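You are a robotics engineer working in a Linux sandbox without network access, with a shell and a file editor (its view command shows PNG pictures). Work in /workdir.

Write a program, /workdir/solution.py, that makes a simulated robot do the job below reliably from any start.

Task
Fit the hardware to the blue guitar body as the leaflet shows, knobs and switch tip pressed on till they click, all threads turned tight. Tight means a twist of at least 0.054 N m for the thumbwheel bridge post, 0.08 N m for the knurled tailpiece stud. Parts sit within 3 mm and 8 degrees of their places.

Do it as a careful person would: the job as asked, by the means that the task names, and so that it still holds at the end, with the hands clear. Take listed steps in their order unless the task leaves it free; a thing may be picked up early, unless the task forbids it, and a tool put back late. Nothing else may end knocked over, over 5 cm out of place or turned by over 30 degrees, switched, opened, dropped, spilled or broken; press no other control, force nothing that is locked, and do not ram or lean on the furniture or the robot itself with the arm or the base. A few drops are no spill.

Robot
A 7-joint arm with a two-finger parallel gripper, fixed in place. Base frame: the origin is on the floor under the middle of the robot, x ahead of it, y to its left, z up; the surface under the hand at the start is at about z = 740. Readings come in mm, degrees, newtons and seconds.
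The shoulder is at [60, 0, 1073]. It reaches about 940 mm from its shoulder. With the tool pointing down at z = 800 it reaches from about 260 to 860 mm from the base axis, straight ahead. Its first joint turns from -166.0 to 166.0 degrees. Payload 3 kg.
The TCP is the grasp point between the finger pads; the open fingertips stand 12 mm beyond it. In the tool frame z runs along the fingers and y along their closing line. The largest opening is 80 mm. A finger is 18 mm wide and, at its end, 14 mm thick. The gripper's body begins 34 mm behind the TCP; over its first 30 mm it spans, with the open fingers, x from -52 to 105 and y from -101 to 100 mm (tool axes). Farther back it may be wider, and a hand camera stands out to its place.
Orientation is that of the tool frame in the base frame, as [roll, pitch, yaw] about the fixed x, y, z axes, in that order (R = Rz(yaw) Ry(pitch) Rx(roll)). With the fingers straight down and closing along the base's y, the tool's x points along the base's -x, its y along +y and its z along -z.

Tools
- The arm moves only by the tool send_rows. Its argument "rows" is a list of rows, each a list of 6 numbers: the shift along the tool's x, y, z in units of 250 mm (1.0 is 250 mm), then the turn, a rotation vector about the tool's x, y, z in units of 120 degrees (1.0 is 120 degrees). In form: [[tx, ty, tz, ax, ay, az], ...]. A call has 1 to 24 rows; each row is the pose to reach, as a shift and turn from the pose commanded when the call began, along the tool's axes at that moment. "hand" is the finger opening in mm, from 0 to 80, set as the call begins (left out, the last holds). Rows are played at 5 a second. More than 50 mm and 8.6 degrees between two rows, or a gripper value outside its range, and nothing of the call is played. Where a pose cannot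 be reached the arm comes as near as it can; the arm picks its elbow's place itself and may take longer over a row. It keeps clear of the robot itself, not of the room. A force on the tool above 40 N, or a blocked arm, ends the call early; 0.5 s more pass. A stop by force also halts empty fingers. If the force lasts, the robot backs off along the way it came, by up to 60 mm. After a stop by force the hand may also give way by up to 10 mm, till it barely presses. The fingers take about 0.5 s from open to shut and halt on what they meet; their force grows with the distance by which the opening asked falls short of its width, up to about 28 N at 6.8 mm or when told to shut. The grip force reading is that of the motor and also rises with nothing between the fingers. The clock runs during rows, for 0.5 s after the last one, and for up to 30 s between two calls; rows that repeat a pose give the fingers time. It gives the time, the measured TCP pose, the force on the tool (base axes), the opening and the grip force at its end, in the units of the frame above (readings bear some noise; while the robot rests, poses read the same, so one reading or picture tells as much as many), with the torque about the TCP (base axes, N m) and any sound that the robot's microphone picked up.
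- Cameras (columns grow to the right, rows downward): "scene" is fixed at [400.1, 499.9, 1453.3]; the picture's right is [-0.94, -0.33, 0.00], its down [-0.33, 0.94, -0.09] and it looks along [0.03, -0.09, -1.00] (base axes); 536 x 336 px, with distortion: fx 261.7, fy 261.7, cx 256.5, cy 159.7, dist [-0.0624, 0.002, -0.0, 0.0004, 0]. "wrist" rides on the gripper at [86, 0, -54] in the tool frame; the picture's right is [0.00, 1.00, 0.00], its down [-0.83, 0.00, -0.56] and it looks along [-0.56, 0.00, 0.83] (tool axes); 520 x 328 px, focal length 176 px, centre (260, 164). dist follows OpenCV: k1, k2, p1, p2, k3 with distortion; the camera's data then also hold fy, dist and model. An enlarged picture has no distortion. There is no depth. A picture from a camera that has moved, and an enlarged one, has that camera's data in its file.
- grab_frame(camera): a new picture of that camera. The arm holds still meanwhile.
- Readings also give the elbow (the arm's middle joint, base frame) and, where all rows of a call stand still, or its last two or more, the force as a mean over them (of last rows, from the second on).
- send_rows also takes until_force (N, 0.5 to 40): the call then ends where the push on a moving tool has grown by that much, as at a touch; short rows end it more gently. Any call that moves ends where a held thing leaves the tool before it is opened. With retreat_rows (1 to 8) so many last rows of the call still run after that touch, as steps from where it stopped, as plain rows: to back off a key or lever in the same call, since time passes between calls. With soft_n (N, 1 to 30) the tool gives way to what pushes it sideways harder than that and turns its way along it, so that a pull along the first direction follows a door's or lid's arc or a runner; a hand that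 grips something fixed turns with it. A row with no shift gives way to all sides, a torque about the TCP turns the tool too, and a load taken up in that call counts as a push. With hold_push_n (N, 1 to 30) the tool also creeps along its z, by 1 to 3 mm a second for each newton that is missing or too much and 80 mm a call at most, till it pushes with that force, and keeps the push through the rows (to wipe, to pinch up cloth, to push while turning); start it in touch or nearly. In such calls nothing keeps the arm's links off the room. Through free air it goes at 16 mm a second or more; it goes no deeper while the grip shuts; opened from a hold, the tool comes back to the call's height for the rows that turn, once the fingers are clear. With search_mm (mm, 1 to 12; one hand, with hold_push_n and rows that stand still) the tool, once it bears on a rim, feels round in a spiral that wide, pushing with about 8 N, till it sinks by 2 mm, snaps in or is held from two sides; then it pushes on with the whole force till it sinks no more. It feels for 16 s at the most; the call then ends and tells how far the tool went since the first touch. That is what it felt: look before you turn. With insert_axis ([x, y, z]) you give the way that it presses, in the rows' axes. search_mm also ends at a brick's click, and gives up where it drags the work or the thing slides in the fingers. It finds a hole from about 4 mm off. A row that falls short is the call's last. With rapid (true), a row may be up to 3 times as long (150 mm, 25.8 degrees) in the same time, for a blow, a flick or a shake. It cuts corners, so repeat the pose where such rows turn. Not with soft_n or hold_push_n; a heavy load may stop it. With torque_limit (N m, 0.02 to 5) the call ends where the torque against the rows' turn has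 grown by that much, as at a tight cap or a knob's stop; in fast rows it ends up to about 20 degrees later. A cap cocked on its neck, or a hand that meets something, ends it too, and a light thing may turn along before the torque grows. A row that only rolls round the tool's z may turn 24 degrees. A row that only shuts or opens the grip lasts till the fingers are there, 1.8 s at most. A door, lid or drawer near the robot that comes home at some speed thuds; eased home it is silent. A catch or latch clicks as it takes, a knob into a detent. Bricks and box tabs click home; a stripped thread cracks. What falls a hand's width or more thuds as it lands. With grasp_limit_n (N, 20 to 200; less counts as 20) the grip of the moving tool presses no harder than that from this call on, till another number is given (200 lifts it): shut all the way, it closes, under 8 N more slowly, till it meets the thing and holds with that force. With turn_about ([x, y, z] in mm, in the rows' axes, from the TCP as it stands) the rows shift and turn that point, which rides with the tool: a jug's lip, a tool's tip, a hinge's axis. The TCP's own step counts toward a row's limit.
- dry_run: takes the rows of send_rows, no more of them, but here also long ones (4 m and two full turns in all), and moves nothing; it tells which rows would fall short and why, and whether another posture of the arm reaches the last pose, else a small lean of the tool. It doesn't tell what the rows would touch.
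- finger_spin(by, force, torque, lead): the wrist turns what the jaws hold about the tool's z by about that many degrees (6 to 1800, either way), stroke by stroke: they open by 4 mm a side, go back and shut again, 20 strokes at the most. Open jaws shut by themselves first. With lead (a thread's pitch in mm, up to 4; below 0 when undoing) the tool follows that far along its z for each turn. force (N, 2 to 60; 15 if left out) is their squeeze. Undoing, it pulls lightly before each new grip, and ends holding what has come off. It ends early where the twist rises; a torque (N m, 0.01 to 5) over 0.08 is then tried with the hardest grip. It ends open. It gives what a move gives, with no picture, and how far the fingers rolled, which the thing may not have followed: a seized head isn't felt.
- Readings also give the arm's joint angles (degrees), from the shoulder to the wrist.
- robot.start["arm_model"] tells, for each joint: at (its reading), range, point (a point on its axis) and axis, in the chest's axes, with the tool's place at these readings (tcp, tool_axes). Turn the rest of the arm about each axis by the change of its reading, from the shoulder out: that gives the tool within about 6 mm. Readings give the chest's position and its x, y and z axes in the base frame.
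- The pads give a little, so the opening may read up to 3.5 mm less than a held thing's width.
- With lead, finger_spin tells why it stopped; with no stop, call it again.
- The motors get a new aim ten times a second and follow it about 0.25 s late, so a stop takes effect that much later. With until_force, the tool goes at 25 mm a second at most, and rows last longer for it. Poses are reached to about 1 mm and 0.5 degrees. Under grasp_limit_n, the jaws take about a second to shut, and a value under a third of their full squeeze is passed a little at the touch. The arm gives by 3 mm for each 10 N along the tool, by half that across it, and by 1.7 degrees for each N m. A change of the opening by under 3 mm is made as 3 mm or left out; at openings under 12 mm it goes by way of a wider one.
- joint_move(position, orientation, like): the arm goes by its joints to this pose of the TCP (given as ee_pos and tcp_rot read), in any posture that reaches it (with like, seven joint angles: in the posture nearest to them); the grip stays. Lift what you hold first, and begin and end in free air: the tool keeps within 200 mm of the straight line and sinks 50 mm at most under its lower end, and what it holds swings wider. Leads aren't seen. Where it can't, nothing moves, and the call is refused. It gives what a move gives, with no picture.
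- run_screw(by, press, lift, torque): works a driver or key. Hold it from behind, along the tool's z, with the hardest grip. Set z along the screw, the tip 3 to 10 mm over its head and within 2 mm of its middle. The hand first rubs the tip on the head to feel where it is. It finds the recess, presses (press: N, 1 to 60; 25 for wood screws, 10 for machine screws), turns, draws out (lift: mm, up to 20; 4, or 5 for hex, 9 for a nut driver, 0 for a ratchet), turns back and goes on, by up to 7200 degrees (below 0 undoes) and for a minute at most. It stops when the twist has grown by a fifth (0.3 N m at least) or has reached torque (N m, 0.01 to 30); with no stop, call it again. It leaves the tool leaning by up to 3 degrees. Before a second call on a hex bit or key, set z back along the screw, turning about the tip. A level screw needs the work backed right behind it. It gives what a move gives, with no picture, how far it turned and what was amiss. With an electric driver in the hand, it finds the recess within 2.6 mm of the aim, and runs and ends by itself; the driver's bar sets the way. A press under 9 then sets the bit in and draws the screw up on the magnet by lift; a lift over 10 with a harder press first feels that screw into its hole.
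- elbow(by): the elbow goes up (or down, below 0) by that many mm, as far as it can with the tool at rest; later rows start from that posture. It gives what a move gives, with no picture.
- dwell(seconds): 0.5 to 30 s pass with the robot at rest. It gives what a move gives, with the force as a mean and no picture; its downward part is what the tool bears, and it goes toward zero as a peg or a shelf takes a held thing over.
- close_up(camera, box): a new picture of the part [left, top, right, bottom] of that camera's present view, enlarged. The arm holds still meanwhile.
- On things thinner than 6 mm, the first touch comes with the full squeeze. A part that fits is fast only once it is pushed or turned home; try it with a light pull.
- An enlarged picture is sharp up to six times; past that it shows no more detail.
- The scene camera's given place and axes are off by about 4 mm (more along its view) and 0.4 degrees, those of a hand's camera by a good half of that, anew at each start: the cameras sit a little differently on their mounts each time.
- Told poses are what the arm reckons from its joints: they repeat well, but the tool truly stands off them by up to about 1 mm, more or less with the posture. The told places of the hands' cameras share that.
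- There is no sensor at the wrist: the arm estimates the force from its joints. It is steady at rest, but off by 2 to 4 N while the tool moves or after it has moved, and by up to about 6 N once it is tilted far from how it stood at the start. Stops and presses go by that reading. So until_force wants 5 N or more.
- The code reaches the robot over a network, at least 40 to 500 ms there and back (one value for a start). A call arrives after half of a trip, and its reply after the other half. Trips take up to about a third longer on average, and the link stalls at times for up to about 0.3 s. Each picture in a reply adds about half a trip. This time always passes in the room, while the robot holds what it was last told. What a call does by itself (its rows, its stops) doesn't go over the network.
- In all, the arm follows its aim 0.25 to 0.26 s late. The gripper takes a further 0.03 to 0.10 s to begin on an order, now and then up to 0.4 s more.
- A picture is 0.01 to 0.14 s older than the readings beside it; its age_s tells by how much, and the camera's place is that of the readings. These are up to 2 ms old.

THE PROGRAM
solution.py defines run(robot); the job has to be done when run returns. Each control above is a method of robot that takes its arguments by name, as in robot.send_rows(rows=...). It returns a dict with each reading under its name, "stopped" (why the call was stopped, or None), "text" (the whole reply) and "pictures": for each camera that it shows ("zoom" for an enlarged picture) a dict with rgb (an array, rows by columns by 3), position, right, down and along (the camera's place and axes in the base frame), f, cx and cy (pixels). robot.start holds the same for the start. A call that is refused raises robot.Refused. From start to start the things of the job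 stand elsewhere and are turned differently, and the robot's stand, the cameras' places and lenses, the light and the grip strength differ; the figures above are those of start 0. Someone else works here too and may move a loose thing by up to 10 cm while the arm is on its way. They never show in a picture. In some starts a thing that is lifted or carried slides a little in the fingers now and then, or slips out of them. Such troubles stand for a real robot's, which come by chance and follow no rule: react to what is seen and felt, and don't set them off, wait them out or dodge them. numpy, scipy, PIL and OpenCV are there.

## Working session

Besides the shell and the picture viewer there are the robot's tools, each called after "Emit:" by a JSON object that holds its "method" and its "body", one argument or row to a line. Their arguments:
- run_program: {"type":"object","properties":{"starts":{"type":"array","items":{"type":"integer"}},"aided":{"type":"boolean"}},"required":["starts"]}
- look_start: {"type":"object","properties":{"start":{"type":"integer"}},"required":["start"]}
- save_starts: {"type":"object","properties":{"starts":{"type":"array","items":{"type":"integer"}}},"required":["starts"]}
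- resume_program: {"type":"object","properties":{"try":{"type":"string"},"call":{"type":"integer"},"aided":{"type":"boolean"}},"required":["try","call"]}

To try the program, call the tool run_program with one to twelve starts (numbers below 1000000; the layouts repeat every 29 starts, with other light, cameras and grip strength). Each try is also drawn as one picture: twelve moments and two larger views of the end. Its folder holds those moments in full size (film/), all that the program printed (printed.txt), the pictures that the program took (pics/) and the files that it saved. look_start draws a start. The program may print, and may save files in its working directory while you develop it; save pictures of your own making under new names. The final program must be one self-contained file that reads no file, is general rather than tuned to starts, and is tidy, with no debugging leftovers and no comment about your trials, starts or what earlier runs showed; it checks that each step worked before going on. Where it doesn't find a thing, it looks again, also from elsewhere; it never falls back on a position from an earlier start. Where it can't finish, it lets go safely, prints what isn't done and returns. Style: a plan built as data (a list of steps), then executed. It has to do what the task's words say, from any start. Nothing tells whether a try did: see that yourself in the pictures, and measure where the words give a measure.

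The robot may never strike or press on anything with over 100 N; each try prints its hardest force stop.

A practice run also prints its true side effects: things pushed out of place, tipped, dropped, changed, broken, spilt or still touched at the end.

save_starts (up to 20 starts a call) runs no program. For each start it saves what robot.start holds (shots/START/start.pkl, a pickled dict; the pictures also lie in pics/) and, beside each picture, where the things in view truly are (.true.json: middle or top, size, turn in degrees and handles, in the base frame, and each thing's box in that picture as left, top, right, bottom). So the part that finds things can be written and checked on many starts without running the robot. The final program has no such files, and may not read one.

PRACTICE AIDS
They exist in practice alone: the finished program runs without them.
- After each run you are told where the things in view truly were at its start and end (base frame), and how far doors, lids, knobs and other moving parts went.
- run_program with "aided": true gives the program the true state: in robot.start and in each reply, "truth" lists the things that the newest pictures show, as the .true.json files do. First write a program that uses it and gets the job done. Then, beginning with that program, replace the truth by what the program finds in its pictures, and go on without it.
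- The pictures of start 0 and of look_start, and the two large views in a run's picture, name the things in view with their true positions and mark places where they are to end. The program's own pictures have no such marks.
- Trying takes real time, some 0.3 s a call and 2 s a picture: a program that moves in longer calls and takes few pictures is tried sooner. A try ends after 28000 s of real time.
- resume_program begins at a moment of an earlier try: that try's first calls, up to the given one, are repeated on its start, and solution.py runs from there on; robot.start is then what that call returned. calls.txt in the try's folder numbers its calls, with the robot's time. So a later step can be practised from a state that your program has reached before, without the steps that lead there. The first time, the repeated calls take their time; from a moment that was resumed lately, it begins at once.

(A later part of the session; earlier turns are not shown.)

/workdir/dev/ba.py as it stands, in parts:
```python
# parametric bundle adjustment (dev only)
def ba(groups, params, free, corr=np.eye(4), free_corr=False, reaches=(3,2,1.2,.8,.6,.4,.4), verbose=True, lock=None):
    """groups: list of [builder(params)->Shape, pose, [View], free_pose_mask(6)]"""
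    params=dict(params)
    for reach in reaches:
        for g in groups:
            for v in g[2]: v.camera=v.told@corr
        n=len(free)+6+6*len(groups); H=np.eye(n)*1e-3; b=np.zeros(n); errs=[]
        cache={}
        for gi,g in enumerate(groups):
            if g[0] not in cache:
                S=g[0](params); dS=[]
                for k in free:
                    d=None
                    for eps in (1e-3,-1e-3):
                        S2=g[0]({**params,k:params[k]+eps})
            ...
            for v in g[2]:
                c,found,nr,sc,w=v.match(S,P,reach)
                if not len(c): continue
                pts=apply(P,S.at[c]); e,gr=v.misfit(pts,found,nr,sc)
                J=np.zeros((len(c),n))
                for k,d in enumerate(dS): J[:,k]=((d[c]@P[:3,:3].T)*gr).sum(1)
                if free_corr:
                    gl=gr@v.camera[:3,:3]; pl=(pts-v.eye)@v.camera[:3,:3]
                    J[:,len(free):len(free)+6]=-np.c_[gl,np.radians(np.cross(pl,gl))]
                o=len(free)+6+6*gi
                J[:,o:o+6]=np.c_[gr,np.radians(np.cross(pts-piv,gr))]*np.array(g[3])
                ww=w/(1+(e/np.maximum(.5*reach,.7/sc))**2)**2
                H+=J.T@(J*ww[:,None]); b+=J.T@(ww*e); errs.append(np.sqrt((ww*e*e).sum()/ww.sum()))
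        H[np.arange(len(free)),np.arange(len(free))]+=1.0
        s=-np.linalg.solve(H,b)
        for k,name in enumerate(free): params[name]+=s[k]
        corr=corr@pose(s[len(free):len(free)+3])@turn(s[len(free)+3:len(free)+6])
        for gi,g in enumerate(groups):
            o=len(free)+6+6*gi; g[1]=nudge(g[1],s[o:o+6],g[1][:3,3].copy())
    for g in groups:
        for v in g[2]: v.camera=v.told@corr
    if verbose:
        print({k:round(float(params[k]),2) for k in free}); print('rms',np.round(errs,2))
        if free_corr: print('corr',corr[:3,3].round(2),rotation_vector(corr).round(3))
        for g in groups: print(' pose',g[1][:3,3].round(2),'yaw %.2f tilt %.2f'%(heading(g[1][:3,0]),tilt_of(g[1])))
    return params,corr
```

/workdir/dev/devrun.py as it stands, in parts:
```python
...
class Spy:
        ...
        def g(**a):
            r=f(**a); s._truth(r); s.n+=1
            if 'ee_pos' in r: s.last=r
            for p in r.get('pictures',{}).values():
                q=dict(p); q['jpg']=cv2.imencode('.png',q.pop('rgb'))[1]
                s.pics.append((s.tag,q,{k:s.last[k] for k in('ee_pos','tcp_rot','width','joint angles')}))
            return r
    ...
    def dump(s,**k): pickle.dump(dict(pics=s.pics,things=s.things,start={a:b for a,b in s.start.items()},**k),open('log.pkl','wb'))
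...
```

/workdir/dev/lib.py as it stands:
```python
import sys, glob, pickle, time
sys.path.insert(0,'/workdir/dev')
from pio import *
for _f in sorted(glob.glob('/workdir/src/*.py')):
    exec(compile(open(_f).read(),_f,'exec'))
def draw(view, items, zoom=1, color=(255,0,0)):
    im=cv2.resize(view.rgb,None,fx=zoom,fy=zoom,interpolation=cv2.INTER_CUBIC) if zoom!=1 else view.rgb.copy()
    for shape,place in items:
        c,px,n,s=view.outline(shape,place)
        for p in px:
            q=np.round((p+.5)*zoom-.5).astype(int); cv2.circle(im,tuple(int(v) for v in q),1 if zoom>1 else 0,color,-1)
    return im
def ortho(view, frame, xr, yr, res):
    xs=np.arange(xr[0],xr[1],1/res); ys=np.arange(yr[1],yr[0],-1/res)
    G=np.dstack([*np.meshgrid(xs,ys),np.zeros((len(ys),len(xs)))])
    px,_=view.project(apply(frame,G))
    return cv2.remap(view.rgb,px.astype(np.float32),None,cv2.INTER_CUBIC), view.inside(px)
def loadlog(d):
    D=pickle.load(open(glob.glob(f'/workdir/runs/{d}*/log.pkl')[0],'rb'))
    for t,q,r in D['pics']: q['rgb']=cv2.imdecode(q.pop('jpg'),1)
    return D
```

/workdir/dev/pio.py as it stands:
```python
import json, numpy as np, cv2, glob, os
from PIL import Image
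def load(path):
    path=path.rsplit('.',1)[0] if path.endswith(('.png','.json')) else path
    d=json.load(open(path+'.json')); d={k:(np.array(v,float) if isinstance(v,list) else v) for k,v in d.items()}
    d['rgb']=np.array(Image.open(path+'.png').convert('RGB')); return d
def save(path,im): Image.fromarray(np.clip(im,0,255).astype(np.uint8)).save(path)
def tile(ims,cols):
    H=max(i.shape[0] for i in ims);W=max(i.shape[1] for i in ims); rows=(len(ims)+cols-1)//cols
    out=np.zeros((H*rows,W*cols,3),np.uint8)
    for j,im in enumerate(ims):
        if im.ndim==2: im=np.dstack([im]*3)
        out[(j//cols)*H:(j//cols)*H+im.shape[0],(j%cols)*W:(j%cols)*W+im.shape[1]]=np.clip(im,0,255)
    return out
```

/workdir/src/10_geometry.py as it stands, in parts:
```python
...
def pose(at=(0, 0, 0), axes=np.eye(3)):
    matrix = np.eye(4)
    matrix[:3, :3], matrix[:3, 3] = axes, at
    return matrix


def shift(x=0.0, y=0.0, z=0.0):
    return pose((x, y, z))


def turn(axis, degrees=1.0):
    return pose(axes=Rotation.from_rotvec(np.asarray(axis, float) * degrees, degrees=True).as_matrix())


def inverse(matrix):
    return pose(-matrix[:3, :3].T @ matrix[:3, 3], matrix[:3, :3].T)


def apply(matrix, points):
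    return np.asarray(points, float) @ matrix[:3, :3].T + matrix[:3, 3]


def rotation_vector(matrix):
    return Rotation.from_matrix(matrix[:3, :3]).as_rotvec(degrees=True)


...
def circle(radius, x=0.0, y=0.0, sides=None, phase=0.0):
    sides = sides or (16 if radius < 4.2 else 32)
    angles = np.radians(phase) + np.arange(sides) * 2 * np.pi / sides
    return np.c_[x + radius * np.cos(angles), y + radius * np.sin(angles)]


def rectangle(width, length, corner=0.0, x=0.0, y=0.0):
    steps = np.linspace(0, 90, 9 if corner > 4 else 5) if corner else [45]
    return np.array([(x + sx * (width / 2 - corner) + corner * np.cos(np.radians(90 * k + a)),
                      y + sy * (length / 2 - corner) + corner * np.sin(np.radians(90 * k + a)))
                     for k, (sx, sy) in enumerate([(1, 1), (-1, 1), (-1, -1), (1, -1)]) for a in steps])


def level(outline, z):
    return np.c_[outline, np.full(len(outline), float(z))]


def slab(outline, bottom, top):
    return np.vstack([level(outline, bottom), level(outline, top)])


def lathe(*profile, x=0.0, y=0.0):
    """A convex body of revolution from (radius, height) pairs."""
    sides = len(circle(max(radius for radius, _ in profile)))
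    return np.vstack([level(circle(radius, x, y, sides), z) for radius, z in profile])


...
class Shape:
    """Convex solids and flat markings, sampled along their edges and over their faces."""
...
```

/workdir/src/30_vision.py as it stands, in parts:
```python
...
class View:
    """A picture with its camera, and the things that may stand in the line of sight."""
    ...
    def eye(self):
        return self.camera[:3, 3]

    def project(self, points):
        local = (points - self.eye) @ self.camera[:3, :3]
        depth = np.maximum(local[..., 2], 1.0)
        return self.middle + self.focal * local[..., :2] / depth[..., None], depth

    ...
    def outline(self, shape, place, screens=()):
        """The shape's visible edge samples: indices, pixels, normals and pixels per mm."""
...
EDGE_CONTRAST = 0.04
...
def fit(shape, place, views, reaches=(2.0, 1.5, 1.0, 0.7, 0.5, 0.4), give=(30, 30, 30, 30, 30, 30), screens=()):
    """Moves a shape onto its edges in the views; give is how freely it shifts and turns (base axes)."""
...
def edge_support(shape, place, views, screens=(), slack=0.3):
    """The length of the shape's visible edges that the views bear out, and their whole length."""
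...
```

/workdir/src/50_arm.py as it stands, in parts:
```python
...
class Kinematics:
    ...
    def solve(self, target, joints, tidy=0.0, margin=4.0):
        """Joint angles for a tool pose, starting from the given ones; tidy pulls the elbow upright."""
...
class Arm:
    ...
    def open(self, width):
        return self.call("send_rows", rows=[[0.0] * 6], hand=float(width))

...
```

View /tmp/a.png

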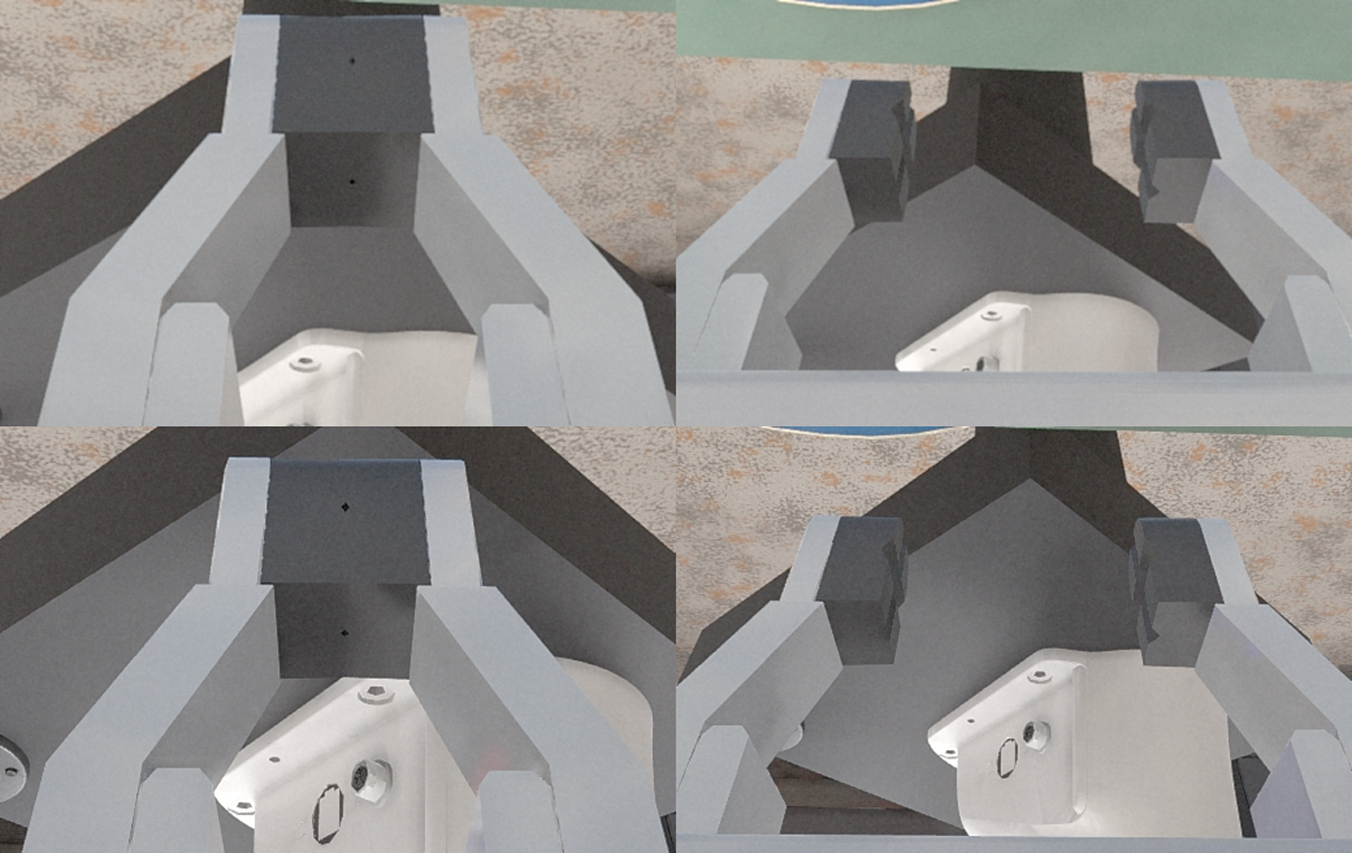

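```bash
cd /workdir; python3 - <<'EOF'
s=open('dev/ba.py').read()
s=s.replace("corr=np.eye(4), free_corr=False","corr=None, free_corr=False")
s=s.replace("v.camera=v.told@corr","v.camera=v.told@corr[v.cid]")
s=s.replace("n=len(free)+6+6*len(groups)","NC=6*len(corr); n=len(free)+NC+6*len(groups)")
s=s.replace("J[:,len(free):len(free)+6]=","J[:,len(free)+6*v.cid:len(free)+6*v.cid+6]=")
s=s.replace("o=len(free)+6+6*gi","o=len(free)+NC+6*gi")
s=s.replace("        corr=corr@pose(s[len(free):len(free)+3])@turn(s[len(free)+3:len(free)+6])\n","        corr=[c@pose(s[len(free)+6*k:len(free)+6*k+3])@turn(s[len(free)+6*k+3:len(free)+6*k+6]) for k,c in enumerate(corr)]\n")
s=s.replace("        s=-np.linalg.solve(H,b)","        for k,c in enumerate(corr):\n            o=len(free)+6*k; W=np.diag([.05,.05,.05,3,3,3]); H[o:o+6,o:o+6]+=W; b[o:o+6]+=W@np.r_[c[:3,3],rotation_vector(c)]\n        s=-np.linalg.solve(H,b)")
s=s.replace("if free_corr: print('corr',corr[:3,3].round(2),rotation_vector(corr).round(3))","if free_corr: [print('corr',c[:3,3].round(2),rotation_vector(c).round(3)) for c in corr]")
s=s.replace("for g in groups: print(' pose'","for g in [g for g in groups if any(g[3])]: print(' pose'")
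open('dev/ba.py','w').write(s)
EOF
cat > /tmp/f.py <<'EOF'
exec(open('/workdir/dev/lib.py').read()); exec(open('/workdir/dev/ba.py').read())
np.set_printoptions(suppress=True,linewidth=160)
MOUNT=pose([85.7,0,-54.2],np.c_[[0,1,0],[-.8277,0,-.5611],[-.5611,0,.8277]]); MOUNT[:3,:3]=Rotation.from_matrix(MOUNT[:3,:3]).as_matrix()
def cidv(q,c): v=View(q); v.cid=c; return v
L=pickle.load(open('runs/005_start0/log.pkl','rb'))
data=[[(l[0] if l[0]=='fing' else 'body',l[1],l[2]) for l in L[1:19]]]
for d in('007_start2','007_start13'): data.append([p for p in loadlog(d)['pics'][1:] if p[0] in('fing','body')])
ms=[inverse(pose(r['ee_pos'],Rotation.from_euler('xyz',r['tcp_rot'],degrees=True).as_matrix()))@View(q).told for D in data for t,q,r in D]
print(np.mean(ms,0).round(4),np.std(ms,0)[:3,3])
MOUNT=np.mean(ms,0); MOUNT[:3,:3]=Rotation.from_matrix(MOUNT[:3,:3]).as_matrix()
def ring4(x,y0,y1,z): return [[s*x,y,z] for s in(1,-1) for y in(y0,y1)]
def finger(w):
    def f(p):
        one=[ring4(p['a'],p['g'],p['b1'],12)+ring4(p['a2'],p['g'],p['b2'],p['z0']),
             ring4(p['a'],p['b1']+.02,p['c1'],12)+ring4(p['a2'],p['b2']+.02,p['c2'],p['z0']),
             ring4(p['a3'],p['d1'],p['d2'],p['z0']-.02)+ring4(p['a4'],p['e1'],p['e2'],p['z1']),
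             ring4(p['a4'],p['e1'],p['e2'],p['z1']-.02)+ring4(p['a5'],p['e1'],p['e3'],-40)]
        return Shape([((np.array(o)+[0,w/2,0])*[1,s,1],None) for o in one for s in(1,-1)])
    return f
PB,_,B0=pickle.load(open('/tmp/body.pkl','rb'))
def body(p):
    m=[]
    for x in (p['c1_'],p['c2_']): m.append((level(rectangle(p['cw'],p['cl'],x=x),0),Z,None))
    for s in (1,-1):
        for r in ('pr1','pr2'): m.append((level(circle(p[r],p['px'],s*p['py']),p['bz']),Z,None))
        for r in ('sr1','sr2'): m.append((level(circle(p[r],p['sx'],s*p['sy']),p['bz']),Z,None))
    so=[]
    for k in range(4):
        x,y=p[f'k{k}x'],p[f'k{k}y']
        so.append((slab(circle(p['nr'],x,y,6,p['nph']),0,p['nh']),None))
        so.append((lathe((p['shr'],p['nh']),(p['shr'],p['shh']-0.8),(p['shr']-0.8,p['shh']),x=x,y=y),None))
    return Shape(so,m)
PB['c1_']=PB.pop('c1');PB['c2_']=PB.pop('c2'); PB['bz']=0.01
if __name__=='__main__':
    PF=dict(a=8.7,a2=8.7,g=.01,b1=8.6,b2=8,c1=13,c2=13.4,z0=-2.7,a3=9,d1=7,d2=14.5,a4=10,e1=16.3,e2=24,z1=-17,a5=10.5,e3=24.5)
    Bs=[pose([459,381.3,780])@turn(Z,-43.8),pose([424,406,780])@turn(Z,-42)@shift(0,3),pose([337,354,780])@turn(Z,-43)@shift(0,3)]
    GB=[[body,Bs[c],[cidv(q,c) for t,q,r in D if t=='body'],[1]*6] for c,D in enumerate(data)]
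    P={**PB,**PF}
    P,corr=ba(GB,P,[],[np.eye(4)]*3,True,reaches=(6,5,4,3,2,1.5,1,.6))
    GF=[]
    for c,D in enumerate(data):
        for t,q,r in D:
            if t=='fing': v=cidv(q,c); v.told=MOUNT; GF.append([finger(max(r['width'],0)),np.eye(4),[v],[0]*6])
    _,corr=ba(GB+GF,P,[],corr,True,reaches=(2,2,1.5,1),verbose=False)
    P,corr=ba(GB+GF,P,[k for k in P if k not in('px','nph','g')],corr,True,reaches=(1.5,1.2,1,.8,.6,.5,.4,.4))
    pickle.dump((P,corr,MOUNT,[g[1] for g in GB]),open('/tmp/cal.pkl','wb'))
    save('/tmp/a.png',tile([draw(g[2][0],[(g[0](P),g[1])],1) for g in GF[1:]],3))
EOF
python3 /tmp/f.py
```

```text
[[ -0.0006  -0.8269  -0.5623  85.7146]
 [  1.      -0.0006  -0.0001  -0.0475]
 [ -0.0003  -0.5623   0.8269 -54.2205]
 [  0.       0.       0.       1.    ]] [0.21715899 0.33543377 0.31281359]
{}
rms [0.25 0.17 0.15 0.19 0.1  0.22 0.13 0.13 0.18 0.2  0.32 0.15 0.15 0.18 0.13 0.21 0.14 0.14 0.18 0.18 0.14 0.13 0.17]
corr [-0.02 -2.3  -1.3 ] [-0.097 -0.018 -0.14 ]
corr [-1.46  2.09 -6.49] [ 0.337 -0.12   0.056]
corr [-0.73  0.73 -2.88] [ 0.073 -0.074 -0.349]
 pose [459.04 381.32 779.22] yaw -43.81 tilt 0.45
 pose [425.68 407.97 784.29] yaw -41.76 tilt 0.25
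 pose [338.7  355.58 784.78] yaw -42.59 tilt 0.12
{'cw': 39.96, 'cl': 71.83, 'pr1': 2.46, 'pr2': 5.03, 'py': 37.06, 'sr1': 3.92, 'sr2': 6.61, 'sx': -96.55, 'sy': 41.04, 'k0x': -46.5, 'k0y': -82.18, 'k1x': -118.62, 'k1y': -82.08, 'k2x': -68.71, 'k2y': -126.09, 'k3x': -140.93, 'k3y': -122.18, 'nr': 6.73, 'nh': 1.99, 'shr': 2.79, 'shh': 12.09, 'c1_': -6.41, 'c2_': 88.45, 'bz': 0.11, 'a': 8.54, 'a2': 8.78, 'b1': 8.6, 'b2': 8.0, 'c1': 13.31, 'c2': 13.44, 'z0': -3.28, 'a3': 8.87, 'd1': 7.26, 'd2': 14.13, 'a4': 11.78, 'e1': 15.98, 'e2': 23.17, 'z1': -18.81, 'a5': 11.39, 'e3': 24.59}
rms [0.23 0.17 0.1  0.15 0.1  0.24 0.1  0.13 0.14 0.23 0.33 0.11 0.12 0.14 0.13 0.22 0.11 0.14 0.15 0.17 0.11 0.12 0.15 0.1  0.1  0.11 0.11 0.14 0.1  0.13]
corr [-0.07 -0.95 -3.26] [-0.098 -0.006 -0.142]
corr [-1.05  1.56 -6.08] [ 0.248 -0.208 -0.045]
corr [-0.58  0.31 -2.54] [-0.006 -0.106 -0.391]
 pose [459.06 381.29 781.59] yaw -43.82 tilt 0.41
 pose [425.72 408.   783.9 ] yaw -41.69 tilt 0.20
 pose [338.73 355.57 784.49] yaw -42.57 tilt 0.07
```

View /tmp/a.png

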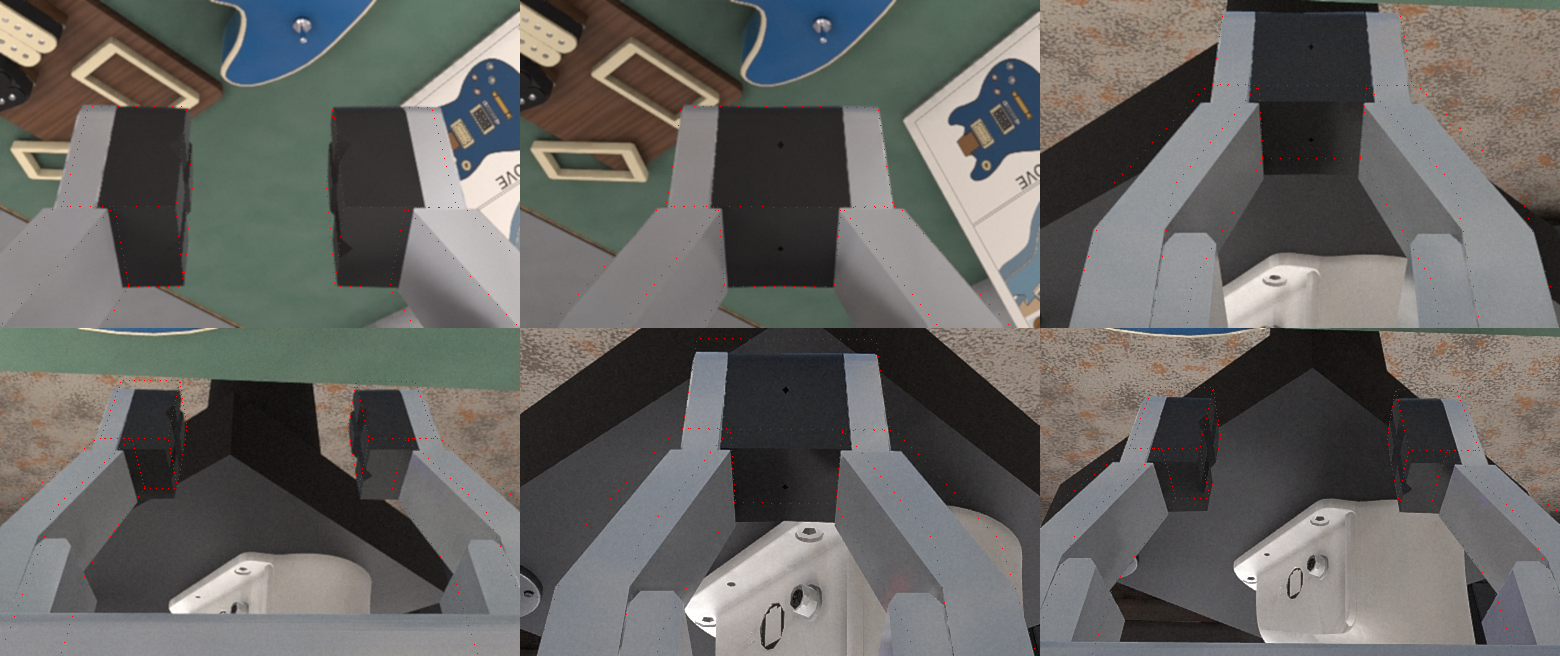

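```bash
cd /workdir; cat >> src/30_vision.py <<'EOF'


class EdgeMap:
    """A view's edges by direction, widened so that roughly placed shapes can be scored on them."""

    DIRECTIONS = 8

    def __init__(self, view, near, grain):
        self.view = view
        scale = view.focal / view.project(near)[1]
        size = np.round(view.size * min(1.0, 3.0 / grain / scale)).astype(int)
        image = cv2.GaussianBlur(cv2.resize(view.rgb.astype(np.float32), size, interpolation=cv2.INTER_AREA), (0, 0), 0.8)
        dx, dy = (cv2.Sobel(image, cv2.CV_32F, *order, scale=1 / 8) for order in ((1, 0), (0, 1)))
        xx, xy, yy = (dx * dx).sum(2), (dx * dy).sum(2), (dy * dy).sum(2)
        brightness = cv2.blur(image.mean(2), (5, 5)) + 40
        self.size = np.round(view.size * min(1.0, 1.5 / grain / scale)).astype(int)
        layers = []
        for angle in np.arange(self.DIRECTIONS) * np.pi / self.DIRECTIONS:
            c, s = np.float32(np.cos(angle)), np.float32(np.sin(angle))
            across = np.maximum(c * c * xx + 2 * c * s * xy + s * s * yy, 0)
            contrast = np.maximum(np.sqrt(across) - 1.5 * np.sqrt(np.maximum(xx + yy - across, 0)), 0) / brightness
            layer = contrast ** 2 / (contrast ** 2 + EDGE_CONTRAST ** 2) * (across / (xx + yy + 1e-6))
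            layer = cv2.resize(cv2.dilate(layer, np.ones((3, 3))), self.size, interpolation=cv2.INTER_AREA)
            layers.append(cv2.GaussianBlur(layer, (0, 0), 0.6) - 0.3)
        self.layers = np.array(layers)

    def cells(self, pixels):
        return (pixels + 0.5) * self.size / self.view.size - 0.5

    def scores(self, shape, place, offsets):
        """The shape's score at each offset from a place."""
        chosen, pixels, normals, _ = self.view.outline(shape, place)
        layers = np.round(np.arctan2(normals[:, 1], normals[:, 0]) * self.DIRECTIONS / np.pi).astype(int) % self.DIRECTIONS
        weights = shape.length[chosen]
        centre = apply(place, shape.centre)
        moves = self.cells(self.view.project(centre + offsets)[0]) - self.cells(self.view.project(centre)[0])
        low, high = np.floor(moves.min(0)).astype(int), np.ceil(moves.max(0)).astype(int) + 1
        pad = int(max(np.abs(low).max(), np.abs(high).max())) + 1
        if getattr(self, "pad", -1) < pad:
            self.pad, self.padded = pad, np.pad(self.layers, ((0, 0), (pad, pad), (pad, pad)))
        windows = np.lib.stride_tricks.sliding_window_view(self.padded, (high - low)[::-1], (1, 2))
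        column, row = (np.round(self.cells(pixels)).astype(int) + low + self.pad).T
        total = np.tensordot(weights.astype(np.float32), windows[layers, row, column], 1)
        return ndimage.map_coordinates(total, (moves - low).T[::-1], order=1, mode="nearest")


def lattice(reach, step):
    """Offsets out to the given reach along each axis."""
    axes = [np.arange(-np.floor(r / step), np.floor(r / step) + 1) * step for r in reach]
    return np.stack(np.meshgrid(*axes, indexing="ij"), -1).reshape(-1, 3)


def search(shape, places, views, offsets, grain=1.0, keep=1):
    """The best few of the places, each at its best offset."""
    maps = [EdgeMap(view, apply(places[0], shape.centre), grain) for view in views]
    found = []
    for place in places:
        scores = sum(edges.scores(shape, place, offsets) for edges in maps)
        found.append((scores.max(), pose(offsets[scores.argmax()]) @ place))
    return [place for _, place in sorted(found, key=lambda pair: -pair[0])[:keep]]
EOF
cat > /tmp/f2.py <<'EOF'
__name__='x'; exec(open('/tmp/f.py').read())
P,corr,MOUNT,Bs=pickle.load(open('/tmp/cal.pkl','rb'))
P.update(a3=9,d1=7.2,d2=14.5,a4=10,e1=16,e2=24,z1=-18.8,a5=10.5,e3=24.5)
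GB=[[body,Bs[c],[cidv(q,c) for t,q,r in D if t=='body'],[1]*6] for c,D in enumerate(data)]
GF=[]
for c,D in enumerate(data):
    for t,q,r in D:
        if t=='fing':
            v=cidv(q,c); v.told=MOUNT; GF.append([finger(max(r['width'],0)),np.eye(4),[v],[0]*6])
            if r['width']<1:
                v.camera=MOUNT@pose(axes=corr[c][:3,:3]); S=GF[-1][0](P)
                T=search(S,[np.eye(4)],[v],lattice((6,6,6),.4),.5)[0]; T=fit(S,T,[v],give=(9,9,9,.01,.01,.01))
                corr[c]=inverse(MOUNT)@inverse(T)@v.camera; print(r['width'],corr[c][:3,3].round(2),edge_support(S,T,[v]))
_,corr=ba(GF,P,[k for k in 'a a2 b1 b2 c1 c2 z0 a3 d1 d2 a4 e1 e2 z1 a5 e3'.split()],corr,True,reaches=(1.5,1,1,.7,.5)); P=_
ba(GB,P,[],corr,False,reaches=(6,4,3,2,1,.6))
P,corr=ba(GB+GF,P,[k for k in P if k not in('px','nph','g')],corr,True,reaches=(1.5,1.2,1,.8,.6,.5,.4,.4))
pickle.dump((P,corr,MOUNT,[g[1] for g in GB]),open('/tmp/cal2.pkl','wb'))
save('/tmp/a.png',tile([draw(g[2][0],[(g[0](P),g[1])],1) for g in GF[1:]],3))
EOF
python3 /tmp/f2.py
```

```text
[[ -0.0006  -0.8269  -0.5623  85.7146]
 [  1.      -0.0006  -0.0001  -0.0475]
 [ -0.0003  -0.5623   0.8269 -54.2205]
 [  0.       0.       0.       1.    ]] [0.21715899 0.33543377 0.31281359]
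0.0 [-0.11 -1.24 -3.8 ] (np.float64(130.73733262366753), np.float64(227.6956263661994))
0.0 [-0.73 -0.48 -5.21] (np.float64(164.29182443091236), np.float64(306.0175451470961))
0.0 [-0.48 -1.71 -1.06] (np.float64(180.64005427453344), np.float64(287.4780382562037))
{'a': 7.66, 'a2': 8.74, 'b1': 8.6, 'b2': 8.0, 'c1': 13.39, 'c2': 13.3, 'z0': -3.98, 'a3': 8.48, 'd1': 6.92, 'd2': 14.55, 'a4': 10.39, 'e1': 16.28, 'e2': 24.01, 'z1': -20.9, 'a5': 10.57, 'e3': 24.23}
rms [0.1  0.1  0.06 0.08 0.13 0.08 0.16]
corr [-0.12 -0.34 -3.55] [-0.054  0.012 -0.038]
corr [-1.08  0.31 -4.24] [ 0.026 -0.1   -0.097]
corr [-0.26 -0.69 -0.44] [-0.045 -0.149 -0.154]
{}
rms [0.51 0.27 0.19 0.24 0.22 0.45 0.26 0.19 0.2  0.33 0.46 0.28 0.19 0.22 0.21 0.41 0.15 0.24 0.28 0.26 0.24 0.17 0.24]
 pose [459.17 381.72 782.43] yaw -43.86 tilt 0.65
 pose [426.79 407.44 782.38] yaw -41.62 tilt 0.94
 pose [339.62 354.94 783.16] yaw -42.87 tilt 0.45
{'cw': 39.95, 'cl': 71.82, 'pr1': 2.45, 'pr2': 5.03, 'py': 37.07, 'sr1': 3.92, 'sr2': 6.61, 'sx': -96.53, 'sy': 41.04, 'k0x': -46.5, 'k0y': -82.17, 'k1x': -118.57, 'k1y': -82.08, 'k2x': -68.69, 'k2y': -126.09, 'k3x': -140.9, 'k3y': -122.17, 'nr': 6.72, 'nh': 1.99, 'shr': 2.79, 'shh': 12.04, 'c1_': -6.41, 'c2_': 88.44, 'bz': 0.1, 'a': 6.2, 'a2': 8.79, 'b1': 8.6, 'b2': 8.0, 'c1': 13.71, 'c2': 13.38, 'z0': -5.34, 'a3': 8.51, 'd1': 6.94, 'd2': 14.62, 'a4': 11.02, 'e1': 16.25, 'e2': 23.96, 'z1': -22.69, 'a5': 10.91, 'e3': 24.07}
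rms [0.23 0.17 0.1  0.14 0.1  0.24 0.1  0.14 0.15 0.23 0.33 0.11 0.12 0.14 0.13 0.21 0.12 0.14 0.16 0.17 0.12 0.12 0.15 0.1  0.1  0.07 0.06 0.09 0.06 0.1 ]
corr [-0.11  0.2  -4.94] [-0.099  0.001 -0.135]
corr [-0.93  1.19 -5.78] [ 0.181 -0.225 -0.072]
corr [-0.5  -0.27 -2.13] [-0.113 -0.123 -0.396]
 pose [459.07 381.29 783.65] yaw -43.83 tilt 0.41
 pose [425.74 408.   783.71] yaw -41.67 tilt 0.21
 pose [338.75 355.6  784.13] yaw -42.56 tilt 0.11
```

View /tmp/a.png

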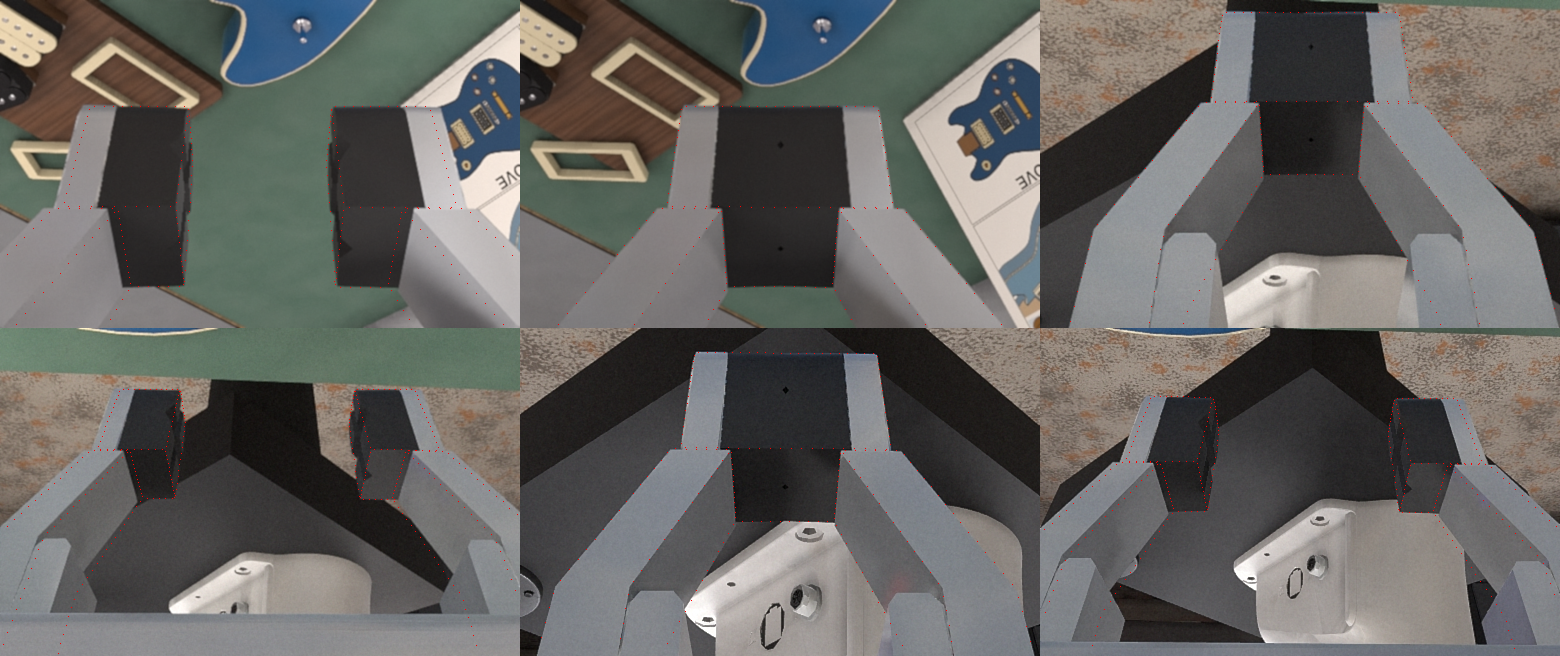

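```bash
cd /workdir; cat > /tmp/p.py <<'EOF'
exec(open('/workdir/dev/lib.py').read()); exec(open('/workdir/dev/ba.py').read())
np.set_printoptions(suppress=True,linewidth=160)
P0,corr,MOUNT,Bs=pickle.load(open('/tmp/cal2.pkl','rb'))
L=pickle.load(open('runs/005_start0/log.pkl','rb'))
def vs(i):
    o=[]
    for l in L[19+3*i:22+3*i]: v=View(l[1],corr[0]); v.cid=0; o.append(v)
    return o
def hb(p):
    so=[(slab(rectangle(p['w'],p['l'],2),0,p['h1']),),(slab(rectangle(p['w2'],p['l2'],5),p['h1'],p['h2']),)]
    m=[]
    for s in(1,-1):
        so.append((slab(rectangle(p['bw'],p['bl'],p['bw']/2-.01,x=s*p['bx']),p['h2'],p['h3']),))
        m+=[(level(circle(p['pr'],s*p['bx'],(k-2.5)*p['pp']),p['h3']+.3),Z,None) for k in range(6)]
    return Shape(so,m)
def ring(p):
    w,l,a,b,h=p['w']/2,p['l']/2,p['iw']/2,p['il']/2,p['h']
    o=rectangle(2*w,2*l,2.5); so=[]
    for s in(1,-1):
        so.append((slab(np.vstack([o[o[:,1]*s>0],[[w,s*b],[-w,s*b]]]),0,h),))
        so.append((slab(rectangle(w-a,2*b,x=s*(w+a)/2),0,h),))
    return Shape(so)
def wash(p): return Shape([(lathe((p['r'],0),(p['r'],p['h'])),)],[(level(circle(p['ri']),p['h']),Z,None)])
def post(p): return Shape([(lathe((p['r0'],0),(p['r0'],p['z1'])),),(lathe((p['r1'],p['z1']),(p['r1'],p['z2'])),),(lathe((p['r2'],p['z2']),(p['r2'],p['z3']),(p['r3'],p['z4'])),)])
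def stud(p): return Shape([(lathe((p['r0'],0),(p['r0'],p['z1'])),),(lathe((p['r1'],p['z1']),(p['r1'],p['z2'])),),(lathe((p['r2'],p['z2']),(p['r2'],p['z3'])),),(lathe((p['r3'],p['z3']),(p['r3'],p['z4'])),)])
def knob(p): return Shape([(lathe((p['r'],0),(p['r'],p['z1']),(p['r2'],p['z2'])),)],[(level(circle(p['rc']),p['z2']+.2),Z,None)])
def bridge(p):
    so=[(slab(rectangle(p['w'],p['l'],p['w']/2-.01),0,p['h']),)]
    for k in range(6):
        y=(k-2.5)*p['pp']; so.append((np.vstack([level(rectangle(p['sw'],p['sl'],y=y),p['h']),level(rectangle(p['tw'],p['sl'],y=y),p['h2'])]),))
    return Shape(so,[(level(circle(p['hr'],0,s*p['hy']),p['h']),Z,None) for s in(1,-1)])
def tail(p):
    w=p['w']; so=[(np.vstack([slab(rectangle(2*w,2*p['l']),0,p['h1']),level(rectangle(2*p['w2'],2*p['l2']),p['h2'])]),)]
    for s in(1,-1):
        for o in([[-w,p['l']],[w,p['l']],[w,p['y1']-2],[w-3,p['y1']],[-w,p['y1']]],[[-w,p['y1']],[p['xb'],p['y1']],[p['xb'],p['y2']],[-w,p['y2']]],[[-w,p['y2']],[w-3,p['y2']],[w,p['y2']+2],[w,p['y3']],[-w+4,p['y3']],[-w,p['y3']-3]]):
            so.append((slab(np.array(o)*[1,s],p['e0'],p['e1']),))
    return Shape(so)
J=[(hb,dict(w=38,l=70,h1=9.1,w2=37.5,l2=69.3,h2=25.1,bw=18.6,bl=69,bx=9.4,h3=27.5,pr=2.2,pp=10.2),[(0,[638,144,749],-45)]),
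(ring,dict(w=49,l=91,iw=40,il=72,h=7),[(1,[719,226,749],-45)]),
(wash,dict(r=17,h=2,ri=6.3),[(2,[590,88,757],0)]),
(post,dict(r0=2.01,z1=7.5,r1=8.3,z2=12,r2=2,z3=23,r3=1.1,z4=24),[(4,[172,455,740],0)]),
(stud,dict(r0=3.7,z1=8,r1=7.3,z2=9.6,r2=3.6,z3=16,r3=7.4,z4=23.5),[(6,[232,646,749],0)]),
(knob,dict(r=12.5,z1=13,r2=11.6,z2=14,rc=8),[(7,[93,611,749],0),(8,[155,570,749],0)]),
(bridge,dict(w=14,l=88,h=9,pp=10.4,sw=8,sl=8,tw=.8,h2=13,hr=2.5,hy=37),[(9,[353,666,740],177)]),
(tail,dict(w=9,l=32,h1=9.5,w2=6,l2=30,h2=12,y1=36.5,y2=45.5,y3=51,xb=-4.5,e0=2,e1=7),[(10,[232,738,749],-142)])]
ims=[]
for f,p,inst in J:
    G=[]; S=f(p)
    for i,at,yaw in inst:
        V=vs(i); T=pose(at)@turn(Z,yaw)
        if f in(post,): 
            for v in V: v.screens=[]
        T=search(S,[T@turn(Z,a) for a in ((0,180) if f is tail else (0,))],V,lattice((4,4,1),.5),.7)[0]
        T=fit(S,T,V,give=(9,9,.02,.01,.01,9))
        G.append([f,T,V,[1,1,0,0,0,1]]); print(f.__name__,'%.0f/%.0f'%edge_support(S,T,V))
    p,_=ba(G,p,list(p),corr[:1],False,reaches=(1.2,1,.8,.6,.5,.4))
    if f in(hb,post,stud,bridge,tail,ring): ims+=[draw(v,[(f(p),G[0][1])]) for v in G[0][2][1:]]
save('/tmp/a.png',tile(ims,3))
EOF
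python3 /tmp/p.py
```

```text
hb 902/2226
{'w': 37.09, 'l': 69.39, 'h1': 9.97, 'w2': 36.8, 'l2': 69.22, 'h2': 25.66, 'bw': 19.46, 'bl': 70.43, 'bx': 9.53, 'h3': 25.96, 'pr': 1.9, 'pp': 10.16}
rms [0.07 0.12 0.11]
 pose [638.03 145.35 750.  ] yaw -45.04 tilt 0.00
ring 1412/2048
{'w': 48.91, 'l': 91.33, 'iw': 39.78, 'il': 72.71, 'h': 7.09}
rms [0.07 0.07 0.06]
 pose [719.59 227.12 748.98] yaw -44.96 tilt 0.00
wash 431/521
{'r': 16.69, 'h': 0.71, 'ri': 6.29}
rms [0.16 0.13 0.06]
 pose [591.07  89.56 756.51] yaw 2.61 tilt 0.00
post 248/346
{'r0': 2.43, 'z1': 6.62, 'r1': 8.22, 'z2': 10.5, 'r2': 1.95, 'z3': 22.83, 'r3': 1.04, 'z4': 23.52}
rms [0.14 0.11 0.06]
 pose [171.51 455.81 740.  ] yaw 3.89 tilt 0.00
stud 188/394
{'r0': 3.83, 'z1': 8.32, 'r1': 7.4, 'z2': 8.43, 'r2': 3.37, 'z3': 15.17, 'r3': 7.34, 'z4': 22.33}
rms [0.16 0.11 0.09]
 pose [230.95 646.96 750.  ] yaw 0.56 tilt 0.00
knob 476/688
knob 495/686
{'r': 12.26, 'z1': 13.02, 'r2': 11.92, 'z2': 13.91, 'rc': 8.21}
rms [0.14 0.11 0.12 0.14 0.12 0.13]
 pose [ 91.92 611.92 749.  ] yaw -1.46 tilt 0.00
 pose [154.01 570.75 749.49] yaw -1.22 tilt 0.00
bridge 1063/1802
{'w': 14.77, 'l': 86.91, 'h': 8.67, 'pp': 10.33, 'sw': 8.82, 'sl': 8.03, 'tw': 0.57, 'h2': 12.19, 'hr': 2.19, 'hy': 37.34}
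rms [0.08 0.09 0.12]
 pose [351.5  667.02 740.  ] yaw 176.67 tilt 0.00
tail 572/1970
{'w': 9.24, 'l': 31.95, 'h1': 9.82, 'w2': 6.05, 'l2': 30.22, 'h2': 11.82, 'y1': 36.18, 'y2': 45.6, 'y3': 50.28, 'xb': -5.08, 'e0': 2.38, 'e1': 6.62}
rms [0.14 0.1  0.08]
 pose [230.26 738.44 748.5 ] yaw -142.12 tilt 0.00
```

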